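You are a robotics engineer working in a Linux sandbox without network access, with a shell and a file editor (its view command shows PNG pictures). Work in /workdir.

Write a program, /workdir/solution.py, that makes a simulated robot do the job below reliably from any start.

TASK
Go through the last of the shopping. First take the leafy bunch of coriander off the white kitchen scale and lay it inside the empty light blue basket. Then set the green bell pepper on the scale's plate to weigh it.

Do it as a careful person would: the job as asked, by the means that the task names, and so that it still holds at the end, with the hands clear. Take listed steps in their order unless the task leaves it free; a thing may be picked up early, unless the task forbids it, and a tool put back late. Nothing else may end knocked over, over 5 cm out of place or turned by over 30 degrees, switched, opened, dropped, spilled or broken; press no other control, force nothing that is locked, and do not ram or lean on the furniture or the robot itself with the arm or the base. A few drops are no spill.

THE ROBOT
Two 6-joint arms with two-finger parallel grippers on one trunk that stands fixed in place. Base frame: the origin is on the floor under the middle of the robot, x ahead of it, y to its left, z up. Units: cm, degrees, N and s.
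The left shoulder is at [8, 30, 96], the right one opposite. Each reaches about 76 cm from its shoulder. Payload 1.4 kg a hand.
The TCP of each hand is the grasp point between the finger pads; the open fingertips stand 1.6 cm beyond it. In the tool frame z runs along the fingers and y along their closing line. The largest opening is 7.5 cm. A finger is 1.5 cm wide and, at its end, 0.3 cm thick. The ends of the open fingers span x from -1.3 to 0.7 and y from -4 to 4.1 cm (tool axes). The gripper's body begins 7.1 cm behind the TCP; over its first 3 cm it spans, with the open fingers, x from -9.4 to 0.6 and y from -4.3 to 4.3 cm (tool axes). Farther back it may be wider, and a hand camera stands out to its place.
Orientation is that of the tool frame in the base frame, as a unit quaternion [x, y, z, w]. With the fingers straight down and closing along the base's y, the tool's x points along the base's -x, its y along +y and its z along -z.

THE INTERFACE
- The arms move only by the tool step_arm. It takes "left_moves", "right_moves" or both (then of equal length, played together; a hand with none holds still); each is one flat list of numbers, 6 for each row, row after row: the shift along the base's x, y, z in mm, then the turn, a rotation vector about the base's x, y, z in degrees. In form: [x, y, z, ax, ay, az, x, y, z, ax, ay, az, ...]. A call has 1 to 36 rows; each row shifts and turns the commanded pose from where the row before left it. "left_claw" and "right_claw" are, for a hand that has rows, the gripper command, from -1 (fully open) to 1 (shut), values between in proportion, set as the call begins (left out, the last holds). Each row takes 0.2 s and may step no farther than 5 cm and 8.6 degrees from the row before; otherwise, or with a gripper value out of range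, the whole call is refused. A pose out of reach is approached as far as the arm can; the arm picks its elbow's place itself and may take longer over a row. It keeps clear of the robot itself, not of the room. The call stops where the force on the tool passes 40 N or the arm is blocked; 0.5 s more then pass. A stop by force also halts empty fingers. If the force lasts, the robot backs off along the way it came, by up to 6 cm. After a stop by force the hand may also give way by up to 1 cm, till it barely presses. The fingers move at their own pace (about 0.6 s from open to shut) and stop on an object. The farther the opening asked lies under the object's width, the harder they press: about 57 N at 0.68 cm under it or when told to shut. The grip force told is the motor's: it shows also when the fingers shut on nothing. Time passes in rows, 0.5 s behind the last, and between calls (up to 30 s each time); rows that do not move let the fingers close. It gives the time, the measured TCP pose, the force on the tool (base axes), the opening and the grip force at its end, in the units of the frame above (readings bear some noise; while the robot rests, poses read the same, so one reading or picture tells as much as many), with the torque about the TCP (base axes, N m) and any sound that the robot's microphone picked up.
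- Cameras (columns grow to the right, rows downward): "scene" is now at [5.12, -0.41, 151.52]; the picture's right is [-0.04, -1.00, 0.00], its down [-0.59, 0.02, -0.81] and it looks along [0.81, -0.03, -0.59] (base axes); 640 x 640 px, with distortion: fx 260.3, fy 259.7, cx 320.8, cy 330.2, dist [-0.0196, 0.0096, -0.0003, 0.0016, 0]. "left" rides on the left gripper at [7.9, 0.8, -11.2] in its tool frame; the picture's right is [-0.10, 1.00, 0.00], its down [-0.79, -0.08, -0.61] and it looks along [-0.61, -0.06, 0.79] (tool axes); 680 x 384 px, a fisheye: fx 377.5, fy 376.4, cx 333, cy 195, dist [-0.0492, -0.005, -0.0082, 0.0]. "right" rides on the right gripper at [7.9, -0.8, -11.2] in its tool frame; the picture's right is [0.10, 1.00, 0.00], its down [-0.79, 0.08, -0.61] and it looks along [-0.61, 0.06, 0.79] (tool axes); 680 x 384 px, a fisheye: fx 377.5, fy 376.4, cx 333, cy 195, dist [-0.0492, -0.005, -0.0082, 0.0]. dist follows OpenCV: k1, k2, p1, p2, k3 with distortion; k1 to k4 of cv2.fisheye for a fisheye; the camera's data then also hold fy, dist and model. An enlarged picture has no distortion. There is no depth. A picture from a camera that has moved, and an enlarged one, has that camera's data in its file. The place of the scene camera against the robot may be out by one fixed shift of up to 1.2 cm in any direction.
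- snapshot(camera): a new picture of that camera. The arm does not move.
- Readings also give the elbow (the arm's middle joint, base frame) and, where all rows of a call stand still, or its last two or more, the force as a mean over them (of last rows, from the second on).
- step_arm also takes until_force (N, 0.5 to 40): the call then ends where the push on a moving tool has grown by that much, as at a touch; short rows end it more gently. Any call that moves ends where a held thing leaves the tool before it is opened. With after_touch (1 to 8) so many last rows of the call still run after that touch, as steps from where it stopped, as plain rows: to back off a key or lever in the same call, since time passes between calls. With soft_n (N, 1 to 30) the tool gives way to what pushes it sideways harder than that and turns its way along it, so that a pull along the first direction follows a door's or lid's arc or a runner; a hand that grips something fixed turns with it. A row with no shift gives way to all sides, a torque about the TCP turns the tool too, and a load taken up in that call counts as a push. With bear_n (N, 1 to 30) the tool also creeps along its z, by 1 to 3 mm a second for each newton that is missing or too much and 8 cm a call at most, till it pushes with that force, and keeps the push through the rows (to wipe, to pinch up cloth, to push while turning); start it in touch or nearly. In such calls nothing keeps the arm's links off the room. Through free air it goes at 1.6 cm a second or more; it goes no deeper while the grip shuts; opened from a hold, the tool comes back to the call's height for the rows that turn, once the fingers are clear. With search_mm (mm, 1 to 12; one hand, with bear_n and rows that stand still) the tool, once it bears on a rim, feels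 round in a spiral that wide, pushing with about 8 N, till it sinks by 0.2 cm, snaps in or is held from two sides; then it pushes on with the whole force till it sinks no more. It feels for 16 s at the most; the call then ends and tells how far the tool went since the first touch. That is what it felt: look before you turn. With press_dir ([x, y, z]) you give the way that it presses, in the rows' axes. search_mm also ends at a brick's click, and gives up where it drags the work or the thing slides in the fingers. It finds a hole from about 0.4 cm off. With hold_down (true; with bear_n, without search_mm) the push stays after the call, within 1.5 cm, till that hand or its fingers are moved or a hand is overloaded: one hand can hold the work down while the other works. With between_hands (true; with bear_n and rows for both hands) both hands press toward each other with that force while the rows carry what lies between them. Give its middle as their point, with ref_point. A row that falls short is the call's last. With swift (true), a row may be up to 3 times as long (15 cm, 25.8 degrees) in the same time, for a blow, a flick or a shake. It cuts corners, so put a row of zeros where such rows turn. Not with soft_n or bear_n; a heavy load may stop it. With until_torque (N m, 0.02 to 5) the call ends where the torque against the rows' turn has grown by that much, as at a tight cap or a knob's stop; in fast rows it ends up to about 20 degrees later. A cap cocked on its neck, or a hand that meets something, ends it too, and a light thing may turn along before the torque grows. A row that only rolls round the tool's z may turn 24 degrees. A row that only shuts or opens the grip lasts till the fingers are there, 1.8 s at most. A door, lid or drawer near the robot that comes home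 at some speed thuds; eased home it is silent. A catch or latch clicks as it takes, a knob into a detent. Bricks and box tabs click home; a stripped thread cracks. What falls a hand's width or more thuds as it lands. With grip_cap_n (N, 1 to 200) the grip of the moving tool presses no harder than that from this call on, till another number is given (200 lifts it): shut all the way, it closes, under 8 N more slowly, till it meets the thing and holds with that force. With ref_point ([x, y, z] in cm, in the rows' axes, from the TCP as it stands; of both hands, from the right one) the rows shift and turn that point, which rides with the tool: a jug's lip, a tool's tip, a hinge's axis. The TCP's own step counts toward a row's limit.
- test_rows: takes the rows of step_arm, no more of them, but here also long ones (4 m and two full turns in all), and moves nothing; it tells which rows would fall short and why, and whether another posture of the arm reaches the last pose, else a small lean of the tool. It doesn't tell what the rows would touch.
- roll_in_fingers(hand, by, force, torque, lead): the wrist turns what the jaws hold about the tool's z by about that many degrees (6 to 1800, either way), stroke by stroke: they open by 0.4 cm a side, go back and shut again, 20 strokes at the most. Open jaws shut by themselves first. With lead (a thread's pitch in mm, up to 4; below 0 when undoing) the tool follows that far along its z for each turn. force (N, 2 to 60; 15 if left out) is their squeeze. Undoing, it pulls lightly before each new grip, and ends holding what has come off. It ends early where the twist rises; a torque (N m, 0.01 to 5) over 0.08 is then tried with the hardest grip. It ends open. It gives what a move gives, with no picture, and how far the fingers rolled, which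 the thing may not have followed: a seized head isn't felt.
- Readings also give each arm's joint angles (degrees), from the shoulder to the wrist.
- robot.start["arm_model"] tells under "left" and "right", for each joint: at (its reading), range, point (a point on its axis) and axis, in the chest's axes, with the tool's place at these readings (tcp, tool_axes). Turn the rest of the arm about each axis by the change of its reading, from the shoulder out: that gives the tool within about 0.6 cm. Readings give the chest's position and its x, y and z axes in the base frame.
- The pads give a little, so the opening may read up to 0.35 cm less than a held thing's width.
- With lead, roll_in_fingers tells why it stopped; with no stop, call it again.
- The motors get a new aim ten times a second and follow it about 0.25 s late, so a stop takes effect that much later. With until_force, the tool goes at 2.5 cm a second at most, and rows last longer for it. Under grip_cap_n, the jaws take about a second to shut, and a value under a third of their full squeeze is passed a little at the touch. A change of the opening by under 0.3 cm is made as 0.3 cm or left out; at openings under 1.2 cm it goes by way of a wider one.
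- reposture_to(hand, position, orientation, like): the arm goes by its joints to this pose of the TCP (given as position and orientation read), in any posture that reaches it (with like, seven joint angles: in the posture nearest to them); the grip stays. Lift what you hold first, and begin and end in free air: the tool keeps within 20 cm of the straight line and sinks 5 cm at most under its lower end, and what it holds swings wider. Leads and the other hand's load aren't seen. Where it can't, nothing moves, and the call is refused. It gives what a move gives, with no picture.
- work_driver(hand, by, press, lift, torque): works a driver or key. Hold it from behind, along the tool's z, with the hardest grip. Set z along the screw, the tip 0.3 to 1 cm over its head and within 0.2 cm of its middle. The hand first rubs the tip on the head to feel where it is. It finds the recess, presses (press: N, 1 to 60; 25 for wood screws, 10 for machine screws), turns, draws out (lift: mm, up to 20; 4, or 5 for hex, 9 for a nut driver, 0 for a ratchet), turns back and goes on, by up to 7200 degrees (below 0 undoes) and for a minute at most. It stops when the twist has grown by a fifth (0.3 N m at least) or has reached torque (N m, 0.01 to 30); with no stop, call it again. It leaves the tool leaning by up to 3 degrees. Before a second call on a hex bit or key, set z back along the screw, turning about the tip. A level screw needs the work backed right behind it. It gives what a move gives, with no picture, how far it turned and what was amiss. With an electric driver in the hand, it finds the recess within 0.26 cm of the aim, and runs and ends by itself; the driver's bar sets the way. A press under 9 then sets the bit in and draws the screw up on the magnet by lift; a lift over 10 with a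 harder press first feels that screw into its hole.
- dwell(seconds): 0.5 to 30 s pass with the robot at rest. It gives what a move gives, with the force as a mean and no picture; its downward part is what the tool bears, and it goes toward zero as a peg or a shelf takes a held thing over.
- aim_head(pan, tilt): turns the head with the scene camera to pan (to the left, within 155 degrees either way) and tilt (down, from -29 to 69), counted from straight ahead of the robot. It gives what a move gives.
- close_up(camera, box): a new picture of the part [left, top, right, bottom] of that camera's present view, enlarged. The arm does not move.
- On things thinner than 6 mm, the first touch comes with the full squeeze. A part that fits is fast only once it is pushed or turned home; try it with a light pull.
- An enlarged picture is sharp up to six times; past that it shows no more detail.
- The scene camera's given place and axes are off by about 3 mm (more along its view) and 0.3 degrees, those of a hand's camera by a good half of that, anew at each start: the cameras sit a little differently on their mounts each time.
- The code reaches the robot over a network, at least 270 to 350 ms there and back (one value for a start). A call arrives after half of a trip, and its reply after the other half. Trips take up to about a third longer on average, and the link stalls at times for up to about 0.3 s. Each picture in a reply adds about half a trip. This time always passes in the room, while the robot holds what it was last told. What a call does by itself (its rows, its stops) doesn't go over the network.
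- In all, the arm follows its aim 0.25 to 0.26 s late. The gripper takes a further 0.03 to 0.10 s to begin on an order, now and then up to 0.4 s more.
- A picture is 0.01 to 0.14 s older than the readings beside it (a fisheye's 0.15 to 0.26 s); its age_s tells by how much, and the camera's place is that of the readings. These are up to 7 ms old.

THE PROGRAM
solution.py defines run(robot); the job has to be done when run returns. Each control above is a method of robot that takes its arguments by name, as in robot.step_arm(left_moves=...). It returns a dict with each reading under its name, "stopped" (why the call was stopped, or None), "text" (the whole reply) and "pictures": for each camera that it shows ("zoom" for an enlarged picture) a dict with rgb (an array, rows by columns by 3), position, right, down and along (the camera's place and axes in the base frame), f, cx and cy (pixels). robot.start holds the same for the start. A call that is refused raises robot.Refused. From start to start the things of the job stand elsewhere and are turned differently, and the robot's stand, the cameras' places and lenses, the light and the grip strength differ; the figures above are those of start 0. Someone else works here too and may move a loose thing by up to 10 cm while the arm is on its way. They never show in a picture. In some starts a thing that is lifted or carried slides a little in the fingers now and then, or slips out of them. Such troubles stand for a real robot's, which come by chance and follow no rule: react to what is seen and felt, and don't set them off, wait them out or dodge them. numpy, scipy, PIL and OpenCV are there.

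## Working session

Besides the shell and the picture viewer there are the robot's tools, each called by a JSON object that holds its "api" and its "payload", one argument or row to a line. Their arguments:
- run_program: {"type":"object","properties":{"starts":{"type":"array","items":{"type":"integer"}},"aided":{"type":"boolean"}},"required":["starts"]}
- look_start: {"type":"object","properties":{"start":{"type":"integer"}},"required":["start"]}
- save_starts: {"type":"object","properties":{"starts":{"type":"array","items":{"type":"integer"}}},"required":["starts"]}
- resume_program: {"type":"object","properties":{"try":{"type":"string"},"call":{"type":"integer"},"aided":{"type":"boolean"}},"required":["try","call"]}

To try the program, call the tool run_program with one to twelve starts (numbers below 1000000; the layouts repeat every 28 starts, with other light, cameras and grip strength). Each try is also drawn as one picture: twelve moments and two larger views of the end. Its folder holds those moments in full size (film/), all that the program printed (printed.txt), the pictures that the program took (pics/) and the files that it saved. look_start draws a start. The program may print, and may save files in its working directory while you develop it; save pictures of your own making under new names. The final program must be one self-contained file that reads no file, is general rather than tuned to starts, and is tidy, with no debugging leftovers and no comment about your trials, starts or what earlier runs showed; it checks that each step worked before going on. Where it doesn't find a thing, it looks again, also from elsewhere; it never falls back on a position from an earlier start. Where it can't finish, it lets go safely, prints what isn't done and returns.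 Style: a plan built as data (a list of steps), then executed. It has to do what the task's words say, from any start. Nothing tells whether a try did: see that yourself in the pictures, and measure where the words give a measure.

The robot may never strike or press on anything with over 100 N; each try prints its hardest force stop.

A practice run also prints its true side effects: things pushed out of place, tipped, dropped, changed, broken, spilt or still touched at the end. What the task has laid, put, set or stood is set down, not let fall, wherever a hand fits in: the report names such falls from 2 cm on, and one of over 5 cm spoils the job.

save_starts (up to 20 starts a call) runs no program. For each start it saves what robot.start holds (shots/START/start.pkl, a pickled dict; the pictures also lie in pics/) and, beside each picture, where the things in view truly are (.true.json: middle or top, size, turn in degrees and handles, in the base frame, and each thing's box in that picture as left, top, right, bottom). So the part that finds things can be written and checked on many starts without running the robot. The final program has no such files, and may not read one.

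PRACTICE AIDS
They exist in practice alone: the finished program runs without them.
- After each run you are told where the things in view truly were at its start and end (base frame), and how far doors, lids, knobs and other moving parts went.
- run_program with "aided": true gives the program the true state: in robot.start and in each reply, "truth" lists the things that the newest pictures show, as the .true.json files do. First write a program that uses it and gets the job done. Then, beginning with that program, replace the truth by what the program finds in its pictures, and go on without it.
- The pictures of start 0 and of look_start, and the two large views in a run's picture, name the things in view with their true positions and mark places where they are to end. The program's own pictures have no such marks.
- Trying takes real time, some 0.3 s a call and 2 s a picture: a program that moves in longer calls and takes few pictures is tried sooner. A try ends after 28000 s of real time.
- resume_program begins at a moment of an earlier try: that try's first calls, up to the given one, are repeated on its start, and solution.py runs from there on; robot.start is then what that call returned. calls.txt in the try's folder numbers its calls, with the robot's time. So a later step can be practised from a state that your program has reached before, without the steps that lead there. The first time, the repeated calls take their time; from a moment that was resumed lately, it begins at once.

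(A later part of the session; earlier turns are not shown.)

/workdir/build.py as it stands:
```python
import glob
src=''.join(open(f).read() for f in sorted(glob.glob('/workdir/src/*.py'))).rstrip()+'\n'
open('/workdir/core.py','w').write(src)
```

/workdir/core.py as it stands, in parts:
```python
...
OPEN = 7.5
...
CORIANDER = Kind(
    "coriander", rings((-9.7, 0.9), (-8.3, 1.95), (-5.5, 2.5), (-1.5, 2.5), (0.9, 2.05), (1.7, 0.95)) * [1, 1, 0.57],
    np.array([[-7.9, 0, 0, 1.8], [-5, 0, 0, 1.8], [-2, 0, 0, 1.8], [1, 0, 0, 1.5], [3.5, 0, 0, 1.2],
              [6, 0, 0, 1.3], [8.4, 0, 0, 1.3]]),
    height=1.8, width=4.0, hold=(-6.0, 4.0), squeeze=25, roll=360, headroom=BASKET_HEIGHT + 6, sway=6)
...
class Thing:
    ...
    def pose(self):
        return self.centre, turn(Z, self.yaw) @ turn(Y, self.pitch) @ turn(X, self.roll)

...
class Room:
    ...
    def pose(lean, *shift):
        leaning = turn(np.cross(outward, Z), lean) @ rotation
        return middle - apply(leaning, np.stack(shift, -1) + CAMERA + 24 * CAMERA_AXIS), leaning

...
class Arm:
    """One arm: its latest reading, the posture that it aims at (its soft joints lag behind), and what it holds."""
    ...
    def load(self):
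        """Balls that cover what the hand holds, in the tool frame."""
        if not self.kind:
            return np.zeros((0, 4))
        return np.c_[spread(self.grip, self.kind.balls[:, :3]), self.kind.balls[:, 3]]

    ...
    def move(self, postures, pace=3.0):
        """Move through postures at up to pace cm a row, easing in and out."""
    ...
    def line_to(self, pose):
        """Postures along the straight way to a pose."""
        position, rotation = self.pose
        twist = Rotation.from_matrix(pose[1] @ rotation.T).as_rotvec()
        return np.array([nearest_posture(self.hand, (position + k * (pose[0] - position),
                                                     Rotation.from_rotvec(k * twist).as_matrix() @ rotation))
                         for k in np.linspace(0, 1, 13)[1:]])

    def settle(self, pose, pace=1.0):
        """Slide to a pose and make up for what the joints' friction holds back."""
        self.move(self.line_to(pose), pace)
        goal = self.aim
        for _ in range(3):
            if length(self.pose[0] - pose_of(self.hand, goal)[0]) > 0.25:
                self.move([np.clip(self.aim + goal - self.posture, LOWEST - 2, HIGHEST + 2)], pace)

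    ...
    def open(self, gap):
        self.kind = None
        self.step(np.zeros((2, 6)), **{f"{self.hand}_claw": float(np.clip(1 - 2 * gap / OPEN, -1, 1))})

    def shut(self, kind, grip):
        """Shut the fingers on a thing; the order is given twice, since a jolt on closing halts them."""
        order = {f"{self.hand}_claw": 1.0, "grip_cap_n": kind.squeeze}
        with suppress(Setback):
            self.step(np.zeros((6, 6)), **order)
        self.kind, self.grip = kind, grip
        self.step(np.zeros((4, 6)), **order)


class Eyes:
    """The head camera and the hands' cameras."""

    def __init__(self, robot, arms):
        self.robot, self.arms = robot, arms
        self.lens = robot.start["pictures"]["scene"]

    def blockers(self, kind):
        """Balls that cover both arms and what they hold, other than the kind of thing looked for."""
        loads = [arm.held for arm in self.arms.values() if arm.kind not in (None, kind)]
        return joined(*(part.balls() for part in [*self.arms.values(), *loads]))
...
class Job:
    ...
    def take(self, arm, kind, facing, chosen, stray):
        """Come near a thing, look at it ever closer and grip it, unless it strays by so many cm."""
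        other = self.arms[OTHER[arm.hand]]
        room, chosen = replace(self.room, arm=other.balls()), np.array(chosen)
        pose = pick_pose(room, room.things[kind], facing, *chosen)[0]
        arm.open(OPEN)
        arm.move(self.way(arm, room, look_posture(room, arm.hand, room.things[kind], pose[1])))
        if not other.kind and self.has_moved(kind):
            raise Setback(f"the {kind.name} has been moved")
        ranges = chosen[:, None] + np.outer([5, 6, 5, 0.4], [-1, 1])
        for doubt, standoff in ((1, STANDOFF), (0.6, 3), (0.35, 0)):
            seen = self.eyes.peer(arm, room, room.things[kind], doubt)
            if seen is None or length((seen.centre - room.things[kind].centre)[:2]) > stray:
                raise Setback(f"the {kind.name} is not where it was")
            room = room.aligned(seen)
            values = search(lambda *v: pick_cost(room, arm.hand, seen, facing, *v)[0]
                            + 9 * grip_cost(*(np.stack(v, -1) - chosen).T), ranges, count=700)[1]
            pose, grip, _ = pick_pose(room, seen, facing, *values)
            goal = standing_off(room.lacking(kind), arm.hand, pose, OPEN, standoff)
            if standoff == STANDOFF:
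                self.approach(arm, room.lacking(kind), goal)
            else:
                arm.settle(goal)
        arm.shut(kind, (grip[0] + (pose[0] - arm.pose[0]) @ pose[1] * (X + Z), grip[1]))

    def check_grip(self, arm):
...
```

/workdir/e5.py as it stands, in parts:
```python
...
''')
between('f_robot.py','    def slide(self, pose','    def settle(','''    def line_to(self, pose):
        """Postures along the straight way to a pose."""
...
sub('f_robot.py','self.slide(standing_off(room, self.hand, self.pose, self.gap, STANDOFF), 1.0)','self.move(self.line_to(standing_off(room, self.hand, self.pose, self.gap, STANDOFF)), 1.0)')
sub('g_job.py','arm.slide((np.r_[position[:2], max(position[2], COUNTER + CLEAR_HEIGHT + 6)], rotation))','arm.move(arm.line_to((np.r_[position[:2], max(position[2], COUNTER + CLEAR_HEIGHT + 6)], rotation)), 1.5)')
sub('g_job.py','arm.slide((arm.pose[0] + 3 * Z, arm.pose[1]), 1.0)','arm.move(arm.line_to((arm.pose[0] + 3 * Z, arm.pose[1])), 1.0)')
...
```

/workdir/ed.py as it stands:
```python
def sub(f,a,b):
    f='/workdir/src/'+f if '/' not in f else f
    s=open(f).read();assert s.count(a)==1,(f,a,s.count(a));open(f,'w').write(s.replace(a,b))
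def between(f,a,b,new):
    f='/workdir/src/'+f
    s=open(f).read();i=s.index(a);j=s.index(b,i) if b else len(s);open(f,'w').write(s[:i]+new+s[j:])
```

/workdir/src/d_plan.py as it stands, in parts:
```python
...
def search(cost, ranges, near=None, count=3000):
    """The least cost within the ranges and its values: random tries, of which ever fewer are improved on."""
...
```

{"api": "run_program", "payload": {
  "starts": [280015],
  "aided": true
}}

```text
start 280015: the program ran to its end; ended at 228 s after 114 calls; force stops 0; side effects: none; picture: runs/028_start280015/film.png
truly, at the start (base frame, cm): coriander bunch middle [55.0, -5.9, 89.5], turned -90.0 degrees; green pepper middle [48.1, 17.9, 88.6], turned 35.0 degrees; kitchen scale pan top [54.8, -8.4, 87.8], turned -90.0 degrees; kitchen scale tare button middle [44.4, -13.9, 87.9], slid to -0.0 (shut 0.0, open 0.2); top left unit drawer middle [58.8, 33.5, 73.5], slid to 0.0 (shut 0.0, open 47.5); blue basket middle [49.5, -45.0, 92.5], turned 71.0 degrees; right basket handle middle [52.8, -35.2, 98.6], turned to -0.0 degrees (shut 0.0, open 100.0); kitchen scale middle [53.0, -8.4, 86.9], turned -90.0 degrees; left basket handle middle [46.2, -54.8, 98.6], turned to -0.0 degrees (shut 0.0, open 100.0); measuring jug middle [53.0, 62.0, 93.2], turned 110.0 degrees; second left unit drawer middle [58.8, 33.5, 60.1], slid to 0.0 (shut 0.0, open 47.5); left middle cupboard door middle [38.9, -16.7, 48.5], turned to 0.0 degrees (shut 0.0, open 108.0); freezer box lid middle [76.7, 54.0, 92.7], turned to -0.0 degrees (shut 0.0, open 105.0); freezer box middle [77.0, 54.0, 88.1], turned -87.0 degrees
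truly, at the end (base frame, cm): coriander bunch middle [50.9, -46.7, 88.1], turned 70.0 degrees; green pepper middle [55.4, -8.7, 90.4], turned -20.0 degrees; kitchen scale pan top [54.8, -8.4, 87.8], turned -90.0 degrees; left basket handle middle [46.2, -54.9, 98.6], turned to -0.0 degrees (shut 0.0, open 100.0); blue basket middle [49.5, -45.0, 92.5], turned 71.0 degrees; right basket handle middle [52.8, -35.2, 98.6], turned to -0.0 degrees (shut 0.0, open 100.0)
truly, parts that move: kitchen scale tare button slides from 0 (shut) to 2 (open) mm: -0 at the start, -0 to -0 on the way, -0 at the end; top left unit drawer slides from 0 (shut) to 475 (open) mm: 0 at the start, 0 to 0 on the way, 0 at the end; right basket handle turns from 0 (shut) to 100 (open) degrees: -0 at the start, -0 to -0 on the way, -0 at the end; left basket handle turns from 0 (shut) to 100 (open) degrees: -0 at the start, -0 to -0 on the way, -0 at the end; second left unit drawer slides from 0 (shut) to 475 (open) mm: 0 at the start, 0 to 0 on the way, 0 at the end; left middle cupboard door turns from 0 (shut) to 108 (open) degrees: 0 at the start, 0 to 0 on the way, 0 at the end; freezer box lid turns from 0 (shut) to 105 (open) degrees: -0 at the start, -0 to -0 on the way, -0 at the end
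Done: raise the hands out of the head camera's way.
Done: lay the coriander in the basket.
Done: set the pepper on the scale's plate.
```

```bash
cd /workdir && cp old/solution_026.py solution.py; awk '$1>=17 && $1<=62' runs/028_start280015/log.txt | grep -v "greens\|way clear" | cut -c1-200
```

```text
 18  43.6 glance None misfit 1.35
 20  47.2 peer right coriander [55.17 -5.44 90.19] 276 p-0 ERR [0.17 0.46 0.69] 6.0 zspan 3.7 misfit 0.16  
 21  50.2     right 6  -> [54.17 -7.26 96.42] gap 7.5 F [9.1 3.3 2.2] 
 23  51.6 peer right coriander [54.91 -5.82 90.22] 276 p-0 ERR [-0.09  0.08  0.72] 5.9 zspan 3.7 misfit 0.08  
 24  54.2     right 4  -> [54.3  -7.6  94.42] gap 7.5 F [2.6 1.8 1.7] 
 25  55.5     right 2  -> [54.38 -7.57 93.92] gap 7.5 F [-10.4  -3.   -3.1] 
 25  55.5 settled [ 0.01  0.08 -0.11] 0.5 deg [ 21.01  55.38  33.25  81.34  -2.41 102.25]
 27  56.9 peer right coriander [54.77 -5.82 90.2 ] 276 p-0 ERR [-0.23  0.08  0.7 ] 5.9 zspan 3.7 misfit 0.07  
 28  59.6     right 5  -> [54.84 -7.38 90.63] gap 7.5 F [13.1  6.   1.5] 
 29  61.1     right 2  -> [54.62 -7.56 90.59] gap 7.5 F [-3.2  0.2 -1.6] 
 30  62.5     right 2  -> [54.89 -7.62 91.28] gap 7.5 F [-3.9 -1.  -2. ] 
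 31  63.7     right 2  -> [54.72 -7.64 91.51] gap 7.5 F [-4.7 -1.1 -2. ] 
 31  63.7 settled [-0.07 -0.1   0.46] 0.4 deg [ 20.72  52.93  43.59  72.79  -2.15 102.13]
 32  68.3     right 6 {'right_claw': 1.0, 'grip_cap_n': 25} -> [54.72 -7.67 91.5 ] gap 2.39 F [2.4 0.5 0.8] 
 33  70.0     right 4 {'right_claw': 1.0, 'grip_cap_n': 25} -> [54.72 -7.67 91.49] gap 2.39 F [2.8 1.3 0.8] 
 34  71.6     right 4  -> [54.61 -7.7  93.72] gap 2.39 F [-4.1 -1.  -2.5] 
 36  73.1 held right coriander [54.65 -5.94 92.43] -82 p0 ERR [-0.25  0.06  0.53] 5.8 zspan 3.8 misfit 0.06 along 1.7
 36  73.1 LAY 2.3 [ -0.12  -0.1   -0.5  -13.06  -3.63]
 36  73.1 MEET None 0s
 37  82.3     right 30  -> [ 55.03 -36.63 109.68] gap 2.39 F [-2.3  0.8 -1.8] 
 39  83.7 held right coriander [ 54.55 -37.59 107.65] 32 p-29 ERR [ 0.45 -0.29  0.85] 6.8 zspan 14.0 misfit 0.07 along 1.8
 41  86.1 glance basket [ 50.54 -45.24  86.  ] 70 p0 ERR [ 1.04 -0.24  0.  ] -1.1 misfit 0.12
 43  88.3 LOAD coriander [ 54.32 -36.94 107.89] 28 p-32 ERR [0.22 0.46 1.09] 3.4 zspan 14.0 misfit 0.21 | read coriander [ 54.54 -37.57 107.63] 32 p-29 ERR [ 0.44 -0.17  0.83] 7.2 zspan 14.0
 43  88.3 LAY 2.6 [ -0.12  -0.14  -0.46 -17.25  -3.78]
 44  95.6     right 21  -> [ 51.79 -44.66  92.84] gap 2.39 F [-5.2  0.8  0.1] 
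 45  97.0     right 3  -> [ 51.96 -44.7   92.04] gap 2.39 F [-0.1 -0.1  0.2] 
 46  98.3     right 2  -> [ 51.58 -44.8   90.89] gap 2.39 F [ 7.4 -0.6  2.2] 
 47  99.5     right 2  -> [ 51.65 -44.82  91.41] gap 2.39 F [-11.6   2.9  -3. ] 
 47  99.5 settled [-0.09 -0.02 -0.01] 0.3 deg [-13.53  45.72  55.52  73.82   2.27 -85.68]
 48 102.7     right 12 {'bear_n': 2, 'press_dir': [0, 0, -1]} -> [ 51.77 -44.89  90.  ] gap 2.38 F [ 5.1 -1.   4.2] 
 48 102.7 touched [ 51.77 -44.89  90.  ]
 49 104.2     right 2 {'right_claw': -0.1146666666666667} -> [ 51.76 -44.88  89.62] gap 4.18 F [1.7 0.8 1.9] 
 50 106.4     right 7  -> [ 51.13 -44.71  94.26] gap 4.18 F [-3.9  0.9 -2.5] 
 52 107.8 peer right coriander [ 51.52 -46.75  88.75] 69 p0 ERR [ 0.62 -0.05  0.65] -0.6 zspan 3.7 misfit 0.10  
 53 115.2     right 22  -> [ 22.12 -53.18 113.42] gap 4.18 F [ 1.8 -4.2  5.3] 
 61 126.6 SURVEY scale [54.   -8.33 86.  ] 0 p0
 61 126.6 SURVEY basket [ 50.55 -45.47  86.  ] 72 p0 ERR [ 1.05 -0.47  0.  ] 0.5
 61 126.6 SURVEY pepper [48.81 18.27 88.6 ] 34 p0 ERR [0.71 0.37 0.  ] -0.5
 61 126.6 SURVEY coriander [ 52.54 -47.79  88.2 ] 72 p0 ERR [ 1.64 -1.09  0.1 ] 2.2 zspan 3.7
 61 126.6 PRINT Done: lay the coriander in the basket.
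```

```bash
cd /workdir && cat > solution.py <<'E'
import numpy as np
from scipy.spatial.transform import Rotation
def show(r):
    print([r.get(k) for k in ('right_position','right_finger_gap','right_grip_force','stopped')], np.round(Rotation.from_quat(r['right_orientation']).as_matrix()[2],2))
    print([(t['name'],t.get('centre')) for t in r.get('truth',[]) if 'cori' in t['name']])
def run(robot):
    show(robot.start)
    show(robot.snapshot(camera='right'))
    for k in range(3):
        show(robot.step_arm(right_moves=[0,0,5,0,0,0,0,0,5,0,0,0]))
    show(robot.snapshot(camera='right'))
E
```

```text
(no output)
```

{"api": "resume_program", "payload": {
  "try": "027_start280015",
  "call": 32,
  "aided": true
}}

```text
start 280015: the program crashed; ended at 68 s after 1 calls; force stops 0; side effects: coriander is still touched; picture: runs/029_start280015/film.png
truly, at the start (base frame, cm): coriander bunch middle [55.0, -5.9, 89.5], turned -90.0 degrees; green pepper middle [48.1, 17.9, 88.6], turned 35.0 degrees; kitchen scale pan top [54.8, -8.4, 87.8], turned -90.0 degrees; kitchen scale tare button middle [44.4, -13.9, 87.9], slid to -0.0 (shut 0.0, open 0.2); top left unit drawer middle [58.8, 33.5, 73.5], slid to 0.0 (shut 0.0, open 47.5); blue basket middle [49.5, -45.0, 92.5], turned 71.0 degrees; right basket handle middle [52.8, -35.2, 98.6], turned to -0.0 degrees (shut 0.0, open 100.0); kitchen scale middle [53.0, -8.4, 86.9], turned -90.0 degrees; left basket handle middle [46.2, -54.8, 98.6], turned to -0.0 degrees (shut 0.0, open 100.0); measuring jug middle [53.0, 62.0, 93.2], turned 110.0 degrees; second left unit drawer middle [58.8, 33.5, 60.1], slid to 0.0 (shut 0.0, open 47.5); left middle cupboard door middle [38.9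, -16.7, 48.5], turned to 0.0 degrees (shut 0.0, open 108.0); freezer box lid middle [76.7, 54.0, 92.7], turned to -0.0 degrees (shut 0.0, open 105.0); freezer box middle [77.0, 54.0, 88.1], turned -87.0 degrees
truly, at the end (base frame, cm): coriander bunch middle [55.7, -5.8, 89.6], turned -84.0 degrees; green pepper middle [48.1, 17.9, 88.6], turned 35.0 degrees; kitchen scale pan top [54.8, -8.4, 87.8], turned -90.0 degrees; kitchen scale middle [53.0, -8.4, 86.9], turned -90.0 degrees; kitchen scale tare button middle [44.4, -13.9, 87.9], slid to -0.0 (shut 0.0, open 0.2); right basket handle middle [52.8, -35.2, 98.6], turned to -0.0 degrees (shut 0.0, open 100.0); blue basket middle [49.5, -45.0, 92.5], turned 71.0 degrees; measuring jug middle [53.0, 62.0, 93.2], turned 110.0 degrees; green bean middle [77.7, -46.4, 93.4], turned -138.0 degrees; top left unit drawer middle [58.8, 33.5, 73.5], slid to 0.0 (shut 0.0, open 47.5)
truly, parts that move: kitchen scale tare button slides from 0 (shut) to 2 (open) mm: -0 at the start, -0 to -0 on the way, -0 at the end; top left unit drawer slides from 0 (shut) to 475 (open) mm: 0 at the start, 0 to 0 on the way, 0 at the end; right basket handle turns from 0 (shut) to 100 (open) degrees: -0 at the start, -0 to -0 on the way, -0 at the end; left basket handle turns from 0 (shut) to 100 (open) degrees: -0 at the start, -0 to -0 on the way, -0 at the end; second left unit drawer slides from 0 (shut) to 475 (open) mm: 0 at the start, 0 to 0 on the way, 0 at the end; left middle cupboard door turns from 0 (shut) to 108 (open) degrees: 0 at the start, 0 to 0 on the way, 0 at the end; freezer box lid turns from 0 (shut) to 105 (open) degrees: -0 at the start, -0 to -0 on the way, -0 at the end
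[[55.14, -6.9, 91.97], 2.26, 21.4, None] [ 0.04  0.21 -0.98]
[('coriander bunch', [55.7, -5.8, 89.6])]
Traceback (most recent call last):
  File "solution.py", line 8, in run
    show(robot.snapshot(camera='right'))
    ~~~~^^^^^^^^^^^^^^^^^^^^^^^^^^^^^^^^
  File "solution.py", line 4, in show
    print([r.get(k) for k in ('right_position','right_finger_gap','right_grip_force','stopped')], np.round(Rotation.from_quat(r['right_orientation']).as_matrix()[2],2))
                                                                                                                              ~^^^^^^^^^^^^^^^^^^^^^
KeyError: 'right_orientation'
```

```bash
cd /workdir && cp old/solution_026.py solution.py; ls -d runs/029*; ls runs/029*/pics
```

```text
runs/029_start280015
044_right.json
044_right.png
```

```bash
cd /workdir && cat > solution.py <<'E'
import numpy as np
def show(r):
    print([r.get(k) for k in ('right_position','right_finger_gap','right_grip_force','right_wrist_force','stopped')],[t.get('centre') for t in r.get('truth',[]) if 'cori' in t['name']])
def run(robot):
    show(robot.start)
    for n in (6,4): show(robot.step_arm(right_moves=[0]*6*n,right_claw=1.0,grip_cap_n=25))
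    robot.snapshot(camera='right')
    for k in range(3): show(robot.step_arm(right_moves=[0,0,5,0,0,0,0,0,5,0,0,0]))
    show(robot.snapshot(camera='right'))
E
cat > t17.py <<'E'
import json,glob
for f in sorted(glob.glob('/workdir/runs/027_start280015/pics/0[23]*_right.json'))+sorted(glob.glob('/workdir/runs/028_start280015/pics/0[23]*_right.json')):
    j=json.load(open(f));print(f[-40:],j['position'],j['along'])
E
python3 t17.py
```

```text
runs/027_start280015/pics/026_right.json [48.1, 5.91, 108.46] [0.388, -0.4921, -0.7792]
runs/027_start280015/pics/029_right.json [49.65, -0.18, 108.11] [0.3227, -0.5256, -0.7872]
runs/027_start280015/pics/034_right.json [50.51, -0.08, 105.07] [0.2807, -0.5446, -0.7904]
runs/028_start280015/pics/026_right.json [48.34, 6.07, 107.68] [0.3954, -0.5306, -0.7497]
runs/028_start280015/pics/029_right.json [49.7, -0.11, 107.18] [0.3292, -0.5631, -0.758]
runs/028_start280015/pics/034_right.json [50.47, -0.2, 104.83] [0.2898, -0.5753, -0.765]
```

{"api": "resume_program", "payload": {
  "try": "027_start280015",
  "call": 30,
  "aided": true
}}

```text
start 280015: the program ran to its end; ended at 73 s after 7 calls; force stops 0; side effects: none; picture: runs/030_start280015/film.png
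truly, at the start (base frame, cm): coriander bunch middle [55.0, -5.9, 89.5], turned -90.0 degrees; green pepper middle [48.1, 17.9, 88.6], turned 35.0 degrees; kitchen scale pan top [54.8, -8.4, 87.8], turned -90.0 degrees; kitchen scale tare button middle [44.4, -13.9, 87.9], slid to -0.0 (shut 0.0, open 0.2); top left unit drawer middle [58.8, 33.5, 73.5], slid to 0.0 (shut 0.0, open 47.5); blue basket middle [49.5, -45.0, 92.5], turned 71.0 degrees; right basket handle middle [52.8, -35.2, 98.6], turned to -0.0 degrees (shut 0.0, open 100.0); kitchen scale middle [53.0, -8.4, 86.9], turned -90.0 degrees; left basket handle middle [46.2, -54.8, 98.6], turned to -0.0 degrees (shut 0.0, open 100.0); measuring jug middle [53.0, 62.0, 93.2], turned 110.0 degrees; second left unit drawer middle [58.8, 33.5, 60.1], slid to 0.0 (shut 0.0, open 47.5); left middle cupboard door middle [38.9, -16.7, 48.5], turned to 0.0 degrees (shut 0.0, open 108.0); freezer box lid middle [76.7, 54.0, 92.7], turned to -0.0 degrees (shut 0.0, open 105.0); freezer box middle [77.0, 54.0, 88.1], turned -87.0 degrees
truly, at the end (base frame, cm): coriander bunch middle [55.6, -5.2, 89.5], turned -87.0 degrees; green pepper middle [48.1, 17.9, 88.6], turned 35.0 degrees; kitchen scale pan top [54.8, -8.4, 87.8], turned -90.0 degrees; kitchen scale middle [53.0, -8.4, 86.9], turned -90.0 degrees; kitchen scale tare button middle [44.4, -13.9, 87.9], slid to -0.0 (shut 0.0, open 0.2); right basket handle middle [52.8, -35.2, 98.6], turned to -0.0 degrees (shut 0.0, open 100.0); blue basket middle [49.5, -45.0, 92.5], turned 71.0 degrees; measuring jug middle [53.0, 62.0, 93.2], turned 110.0 degrees; green bean middle [77.7, -46.4, 93.4], turned -138.0 degrees
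truly, parts that move: kitchen scale tare button slides from 0 (shut) to 2 (open) mm: -0 at the start, -0 to -0 on the way, -0 at the end; top left unit drawer slides from 0 (shut) to 475 (open) mm: 0 at the start, 0 to 0 on the way, 0 at the end; right basket handle turns from 0 (shut) to 100 (open) degrees: -0 at the start, -0 to -0 on the way, -0 at the end; left basket handle turns from 0 (shut) to 100 (open) degrees: -0 at the start, -0 to -0 on the way, -0 at the end; second left unit drawer slides from 0 (shut) to 475 (open) mm: 0 at the start, 0 to 0 on the way, 0 at the end; left middle cupboard door turns from 0 (shut) to 108 (open) degrees: 0 at the start, 0 to 0 on the way, 0 at the end; freezer box lid turns from 0 (shut) to 105 (open) degrees: -0 at the start, -0 to -0 on the way, -0 at the end
[[54.66, -6.92, 90.92], 7.5, 0.2, [-1.2, -0.9, -2.0], None] [[55.0, -5.9, 89.5]]
[[55.14, -6.92, 91.96], 2.27, 21.4, [2.0, 0.9, 1.2], None] [[55.7, -5.8, 89.6]]
[[55.14, -6.93, 91.97], 2.26, 21.3, [2.6, 1.2, 1.2], None] [[55.7, -5.8, 89.6]]
[[54.87, -6.99, 93.07], 0.0, 43.8, [2.2, 0.7, 1.6], 'stopped in row 2 (right hand): the held thing left the tool; the commanded pose is now the measured one'] [[55.6, -5.2, 89.5]]
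[[54.91, -6.92, 94.65], 0.0, 43.0, [-1.4, -0.1, -1.6], None] [[55.6, -5.2, 89.5]]
[[54.97, -6.92, 95.54], 0.0, 43.9, [-7.6, -3.0, -1.7], None] [[55.6, -5.2, 89.5]]
[None, None, None, None, None] [[55.6, -5.2, 89.5]]
```

```bash
cd /workdir && cp old/solution_026.py solution.py; ls runs/030*/pics; grep -h "settled" runs/02[1-58]_*/log.txt | wc -l
```

```text
044_right.json
044_right.png
049_right.json
049_right.png
225
```

```bash
cd /workdir && cat > t18.py <<'E'
import glob,re,numpy as np
np.set_printoptions(precision=2,suppress=True,linewidth=200)
vec=lambda s:np.array(s.split(),float)
rows=[]
for f in sorted(glob.glob('runs/0[12]*/log.txt')):
    if int(f[5:8])<12: continue
    L=[l for l in open(f)];last=None;settled=None;kind='?';n=0;post=None
    for i,l in enumerate(L):
        m=re.search(r'peer \w+ (\w+) \[',l)
        if m: kind=m.group(1);n=0
        m=re.search(r'settled \[([^\]]*)\].*\[([^\]]*)\]',l)
        if m: settled=vec(m.group(1));post=vec(m.group(2))
        m=re.search(r'(left|right) (\d+) (.*)-> \[([^\]]*)\] gap ([\d.]+)',l)
        if m:
            p=vec(m.group(4));n+=1
            if 'grip_cap' in m.group(3) and m.group(2)=='6' and settled is not None and last is not None:
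                m2=next((re.search(r'-> \[([^\]]*)\] gap ([\d.]+)',x) for x in L[i+1:i+4] if 'grip_cap' in x),None)
                if m2:
                    q=vec(m2.group(1));rows.append((f[5:-8],kind,n-1,settled[2],(q-last)[2],np.linalg.norm(q-last),float(m2.group(2)),post[2],q[2]))
                settled=None
            last=p
print(len(rows))
a=np.array([r[2:] for r in rows]);tot=a[:,1]+a[:,2]
print('rise pct',np.percentile(a[:,2],[1,10,50,90,95,99]),'settle',np.percentile(a[:,1],[1,10,50,90,95,99]),'total',np.percentile(tot,[1,10,50,90,95,99]))
for r in rows:
    if r[3]+r[4]>0.35 or r[5]>0.45: print(r[0],r[1],'calls',r[2],'settle %.2f rise %.2f move %.2f gap %.2f elbow %.0f z %.1f'%r[3:])
E
python3 t18.py
```

```text
117
rise pct [-0.64 -0.31 -0.13  0.23  0.33  0.49] settle [-0.64 -0.18  0.01  0.24  0.29  0.54] total [-0.89 -0.4  -0.03  0.23  0.31  0.52]
015_start283 coriander calls 2 settle 0.16 rise -0.67 move 0.69 gap 3.24 elbow 57 z 88.7
015_start284 coriander calls 4 settle 0.18 rise 0.35 move 0.40 gap 2.65 elbow 38 z 91.3
019_start57 coriander calls 2 settle 0.04 rise -0.47 move 0.51 gap 3.73 elbow 42 z 91.7
021_start345 coriander calls 15 settle -0.05 rise -1.10 move 11.12 gap 0.00 elbow 131 z 109.4
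021_start345 pepper calls 4 settle 0.04 rise -0.01 move 0.76 gap 6.03 elbow 47 z 88.8
021_start349 coriander calls 4 settle 0.29 rise -0.30 move 0.50 gap 3.74 elbow 55 z 88.9
021_start352 coriander calls 2 settle -0.06 rise 0.61 move 0.61 gap 2.55 elbow 44 z 91.6
022_start368 coriander calls 2 settle -0.23 rise 0.50 move 0.50 gap 2.81 elbow 42 z 91.0
023_start418 coriander calls 2 settle 0.03 rise -0.45 move 0.46 gap 2.89 elbow 42 z 90.8
024_start424 coriander calls 3 settle 0.01 rise 0.10 move 0.59 gap 3.22 elbow 46 z 88.1
025_start423 coriander calls 2 settle 0.21 rise 0.19 move 0.22 gap 3.33 elbow 46 z 91.4
028_start280015 coriander calls 4 settle 0.46 rise -0.02 move 0.04 gap 2.39 elbow 44 z 91.5
```

```bash
cd /workdir && export OMP_NUM_THREADS=1 OPENBLAS_NUM_THREADS=1 && python3 - <<'E'
from ed import *
sub('g_job.py','''        arm.shut(kind, (grip[0] + (pose[0] - arm.pose[0]) @ pose[1] * (X + Z), grip[1]))
''','''        arm.grasp(kind, pose, grip)
''')
sub('f_robot.py','''        self.step(np.zeros((4, 6)), **order)
''','''        self.step(np.zeros((4, 6)), **order)

    def grasp(self, kind, pose, grip):
        """Grip a thing at a pose; if the soft joints shift meanwhile and leave the grip shallow, grip anew."""
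        for left in (2, 1, 0):
            self.shut(kind, grip)
            lacking = (pose[0] - self.pose[0]) @ pose[1]
            self.grip = grip[0] + lacking * (X + Z), grip[1]
            if lacking[2] < 0.5 or not left:
                return
            self.open(OPEN)
            self.settle(pose)
''')
E
python3 build.py; ls runs/027_start420016/pics | grep png | tr '\n' ' '
cat > solution.py <<'E'
import sys; sys.path.insert(0,'/workdir')
from core import *
import core as C
def run(robot):
    arm=Arm(robot,'right');pose=arm.pose;pose=(pose[0]+[0,0,0.1],pose[1])
    s=Arm.step
    def step(self,rows,**k):
        try: s(self,rows,**k)
        finally: print(len(rows),k,self.pose[0],self.gap)
    Arm.step=step
    arm.grasp(CORIANDER,pose,(np.zeros(3),np.eye(3)))
    arm.move(arm.line_to((arm.pose[0]+8*Z,arm.pose[1])),1.0)
    robot.snapshot(camera='right')
E
```

```text
000_left.png 000_right.png 000_scene.png 011_scene.png 013_zoom.png 016_zoom.png 018_zoom.png 024_zoom.png 026_right.png 030_right.png 037_right.png 047_right.png 052_right.png 054_zoom.png 057_zoom.png 067_right.png 072_scene.png 074_zoom.png 076_zoom.png 079_zoom.png 081_zoom.png 084_zoom.png 086_scene.png 088_zoom.png 090_zoom.png 093_zoom.png 095_zoom.png 097_zoom.png 102_zoom.png 105_left.png 108_left.png 113_left.png 123_left.png 127_left.png 129_zoom.png 131_zoom.png 142_left.png 146_scene.png 148_zoom.png 150_zoom.png 152_zoom.png 154_zoom.png 157_zoom.png 
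```

{"api": "resume_program", "payload": {
  "try": "027_start280015",
  "call": 30,
  "aided": true
}}

```text
start 280015: the program ran to its end; ended at 84 s after 11 calls; force stops 0; side effects: coriander is still touched; picture: runs/031_start280015/film.png
truly, at the start (base frame, cm): coriander bunch middle [55.0, -5.9, 89.5], turned -90.0 degrees; green pepper middle [48.1, 17.9, 88.6], turned 35.0 degrees; kitchen scale pan top [54.8, -8.4, 87.8], turned -90.0 degrees; kitchen scale tare button middle [44.4, -13.9, 87.9], slid to -0.0 (shut 0.0, open 0.2); top left unit drawer middle [58.8, 33.5, 73.5], slid to 0.0 (shut 0.0, open 47.5); blue basket middle [49.5, -45.0, 92.5], turned 71.0 degrees; right basket handle middle [52.8, -35.2, 98.6], turned to -0.0 degrees (shut 0.0, open 100.0); kitchen scale middle [53.0, -8.4, 86.9], turned -90.0 degrees; left basket handle middle [46.2, -54.8, 98.6], turned to -0.0 degrees (shut 0.0, open 100.0); measuring jug middle [53.0, 62.0, 93.2], turned 110.0 degrees; second left unit drawer middle [58.8, 33.5, 60.1], slid to 0.0 (shut 0.0, open 47.5); left middle cupboard door middle [38.9, -16.7, 48.5], turned to 0.0 degrees (shut 0.0, open 108.0); freezer box lid middle [76.7, 54.0, 92.7], turned to -0.0 degrees (shut 0.0, open 105.0); freezer box middle [77.0, 54.0, 88.1], turned -87.0 degrees
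truly, at the end (base frame, cm): coriander bunch middle [55.3, -5.8, 97.0], turned -85.0 degrees; green pepper middle [48.1, 17.9, 88.6], turned 35.0 degrees; kitchen scale pan top [54.8, -8.4, 87.8], turned -90.0 degrees; kitchen scale middle [53.0, -8.4, 86.9], turned -90.0 degrees; kitchen scale tare button middle [44.4, -13.9, 87.9], slid to -0.0 (shut 0.0, open 0.2); right basket handle middle [52.8, -35.2, 98.6], turned to -0.0 degrees (shut 0.0, open 100.0); blue basket middle [49.5, -45.0, 92.5], turned 71.0 degrees; measuring jug middle [53.0, 62.0, 93.2], turned 110.0 degrees
truly, parts that move: kitchen scale tare button slides from 0 (shut) to 2 (open) mm: -0 at the start, -0 to -0 on the way, -0 at the end; top left unit drawer slides from 0 (shut) to 475 (open) mm: 0 at the start, 0 to 0 on the way, 0 at the end; right basket handle turns from 0 (shut) to 100 (open) degrees: -0 at the start, -0 to -0 on the way, -0 at the end; left basket handle turns from 0 (shut) to 100 (open) degrees: -0 at the start, -0 to -0 on the way, -0 at the end; second left unit drawer slides from 0 (shut) to 475 (open) mm: 0 at the start, 0 to 0 on the way, 0 at the end; left middle cupboard door turns from 0 (shut) to 108 (open) degrees: 0 at the start, 0 to 0 on the way, 0 at the end; freezer box lid turns from 0 (shut) to 105 (open) degrees: -0 at the start, -0 to -0 on the way, -0 at the end
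6 {'right_claw': 1.0, 'grip_cap_n': 25} [55.14 -6.92 91.96] 2.27
4 {'right_claw': 1.0, 'grip_cap_n': 25} [55.14 -6.93 91.97] 2.26
2 {'right_claw': -1.0} [54.91 -7.01 91.6 ] 7.49
3 {} [54.82 -7.01 91.89] 7.49
2 {} [54.77 -7.02 91.36] 7.49
2 {} [54.6  -7.   90.75] 7.49
2 {} [54.7  -6.88 91.22] 7.49
6 {'right_claw': 1.0, 'grip_cap_n': 25} [54.75 -6.87 91.09] 2.66
4 {'right_claw': 1.0, 'grip_cap_n': 25} [54.75 -6.87 91.09] 2.66
11 {} [54.86 -7.04 98.63] 2.66
```

```bash
cd /workdir && cp core.py solution.py
```

```text
(no output)
```

```bash
cd /workdir && cmp core.py solution.py && cp core.py old/solution_032.py && awk 'length>120' solution.py; grep -n "^import\|^from" solution.py
```

```text
7:from contextlib import suppress
8:from copy import copy
9:from dataclasses import dataclass, field, replace
11:import cv2
12:import numpy as np
13:from scipy.optimize import least_squares, minimize
14:from scipy.spatial.transform import Rotation
```

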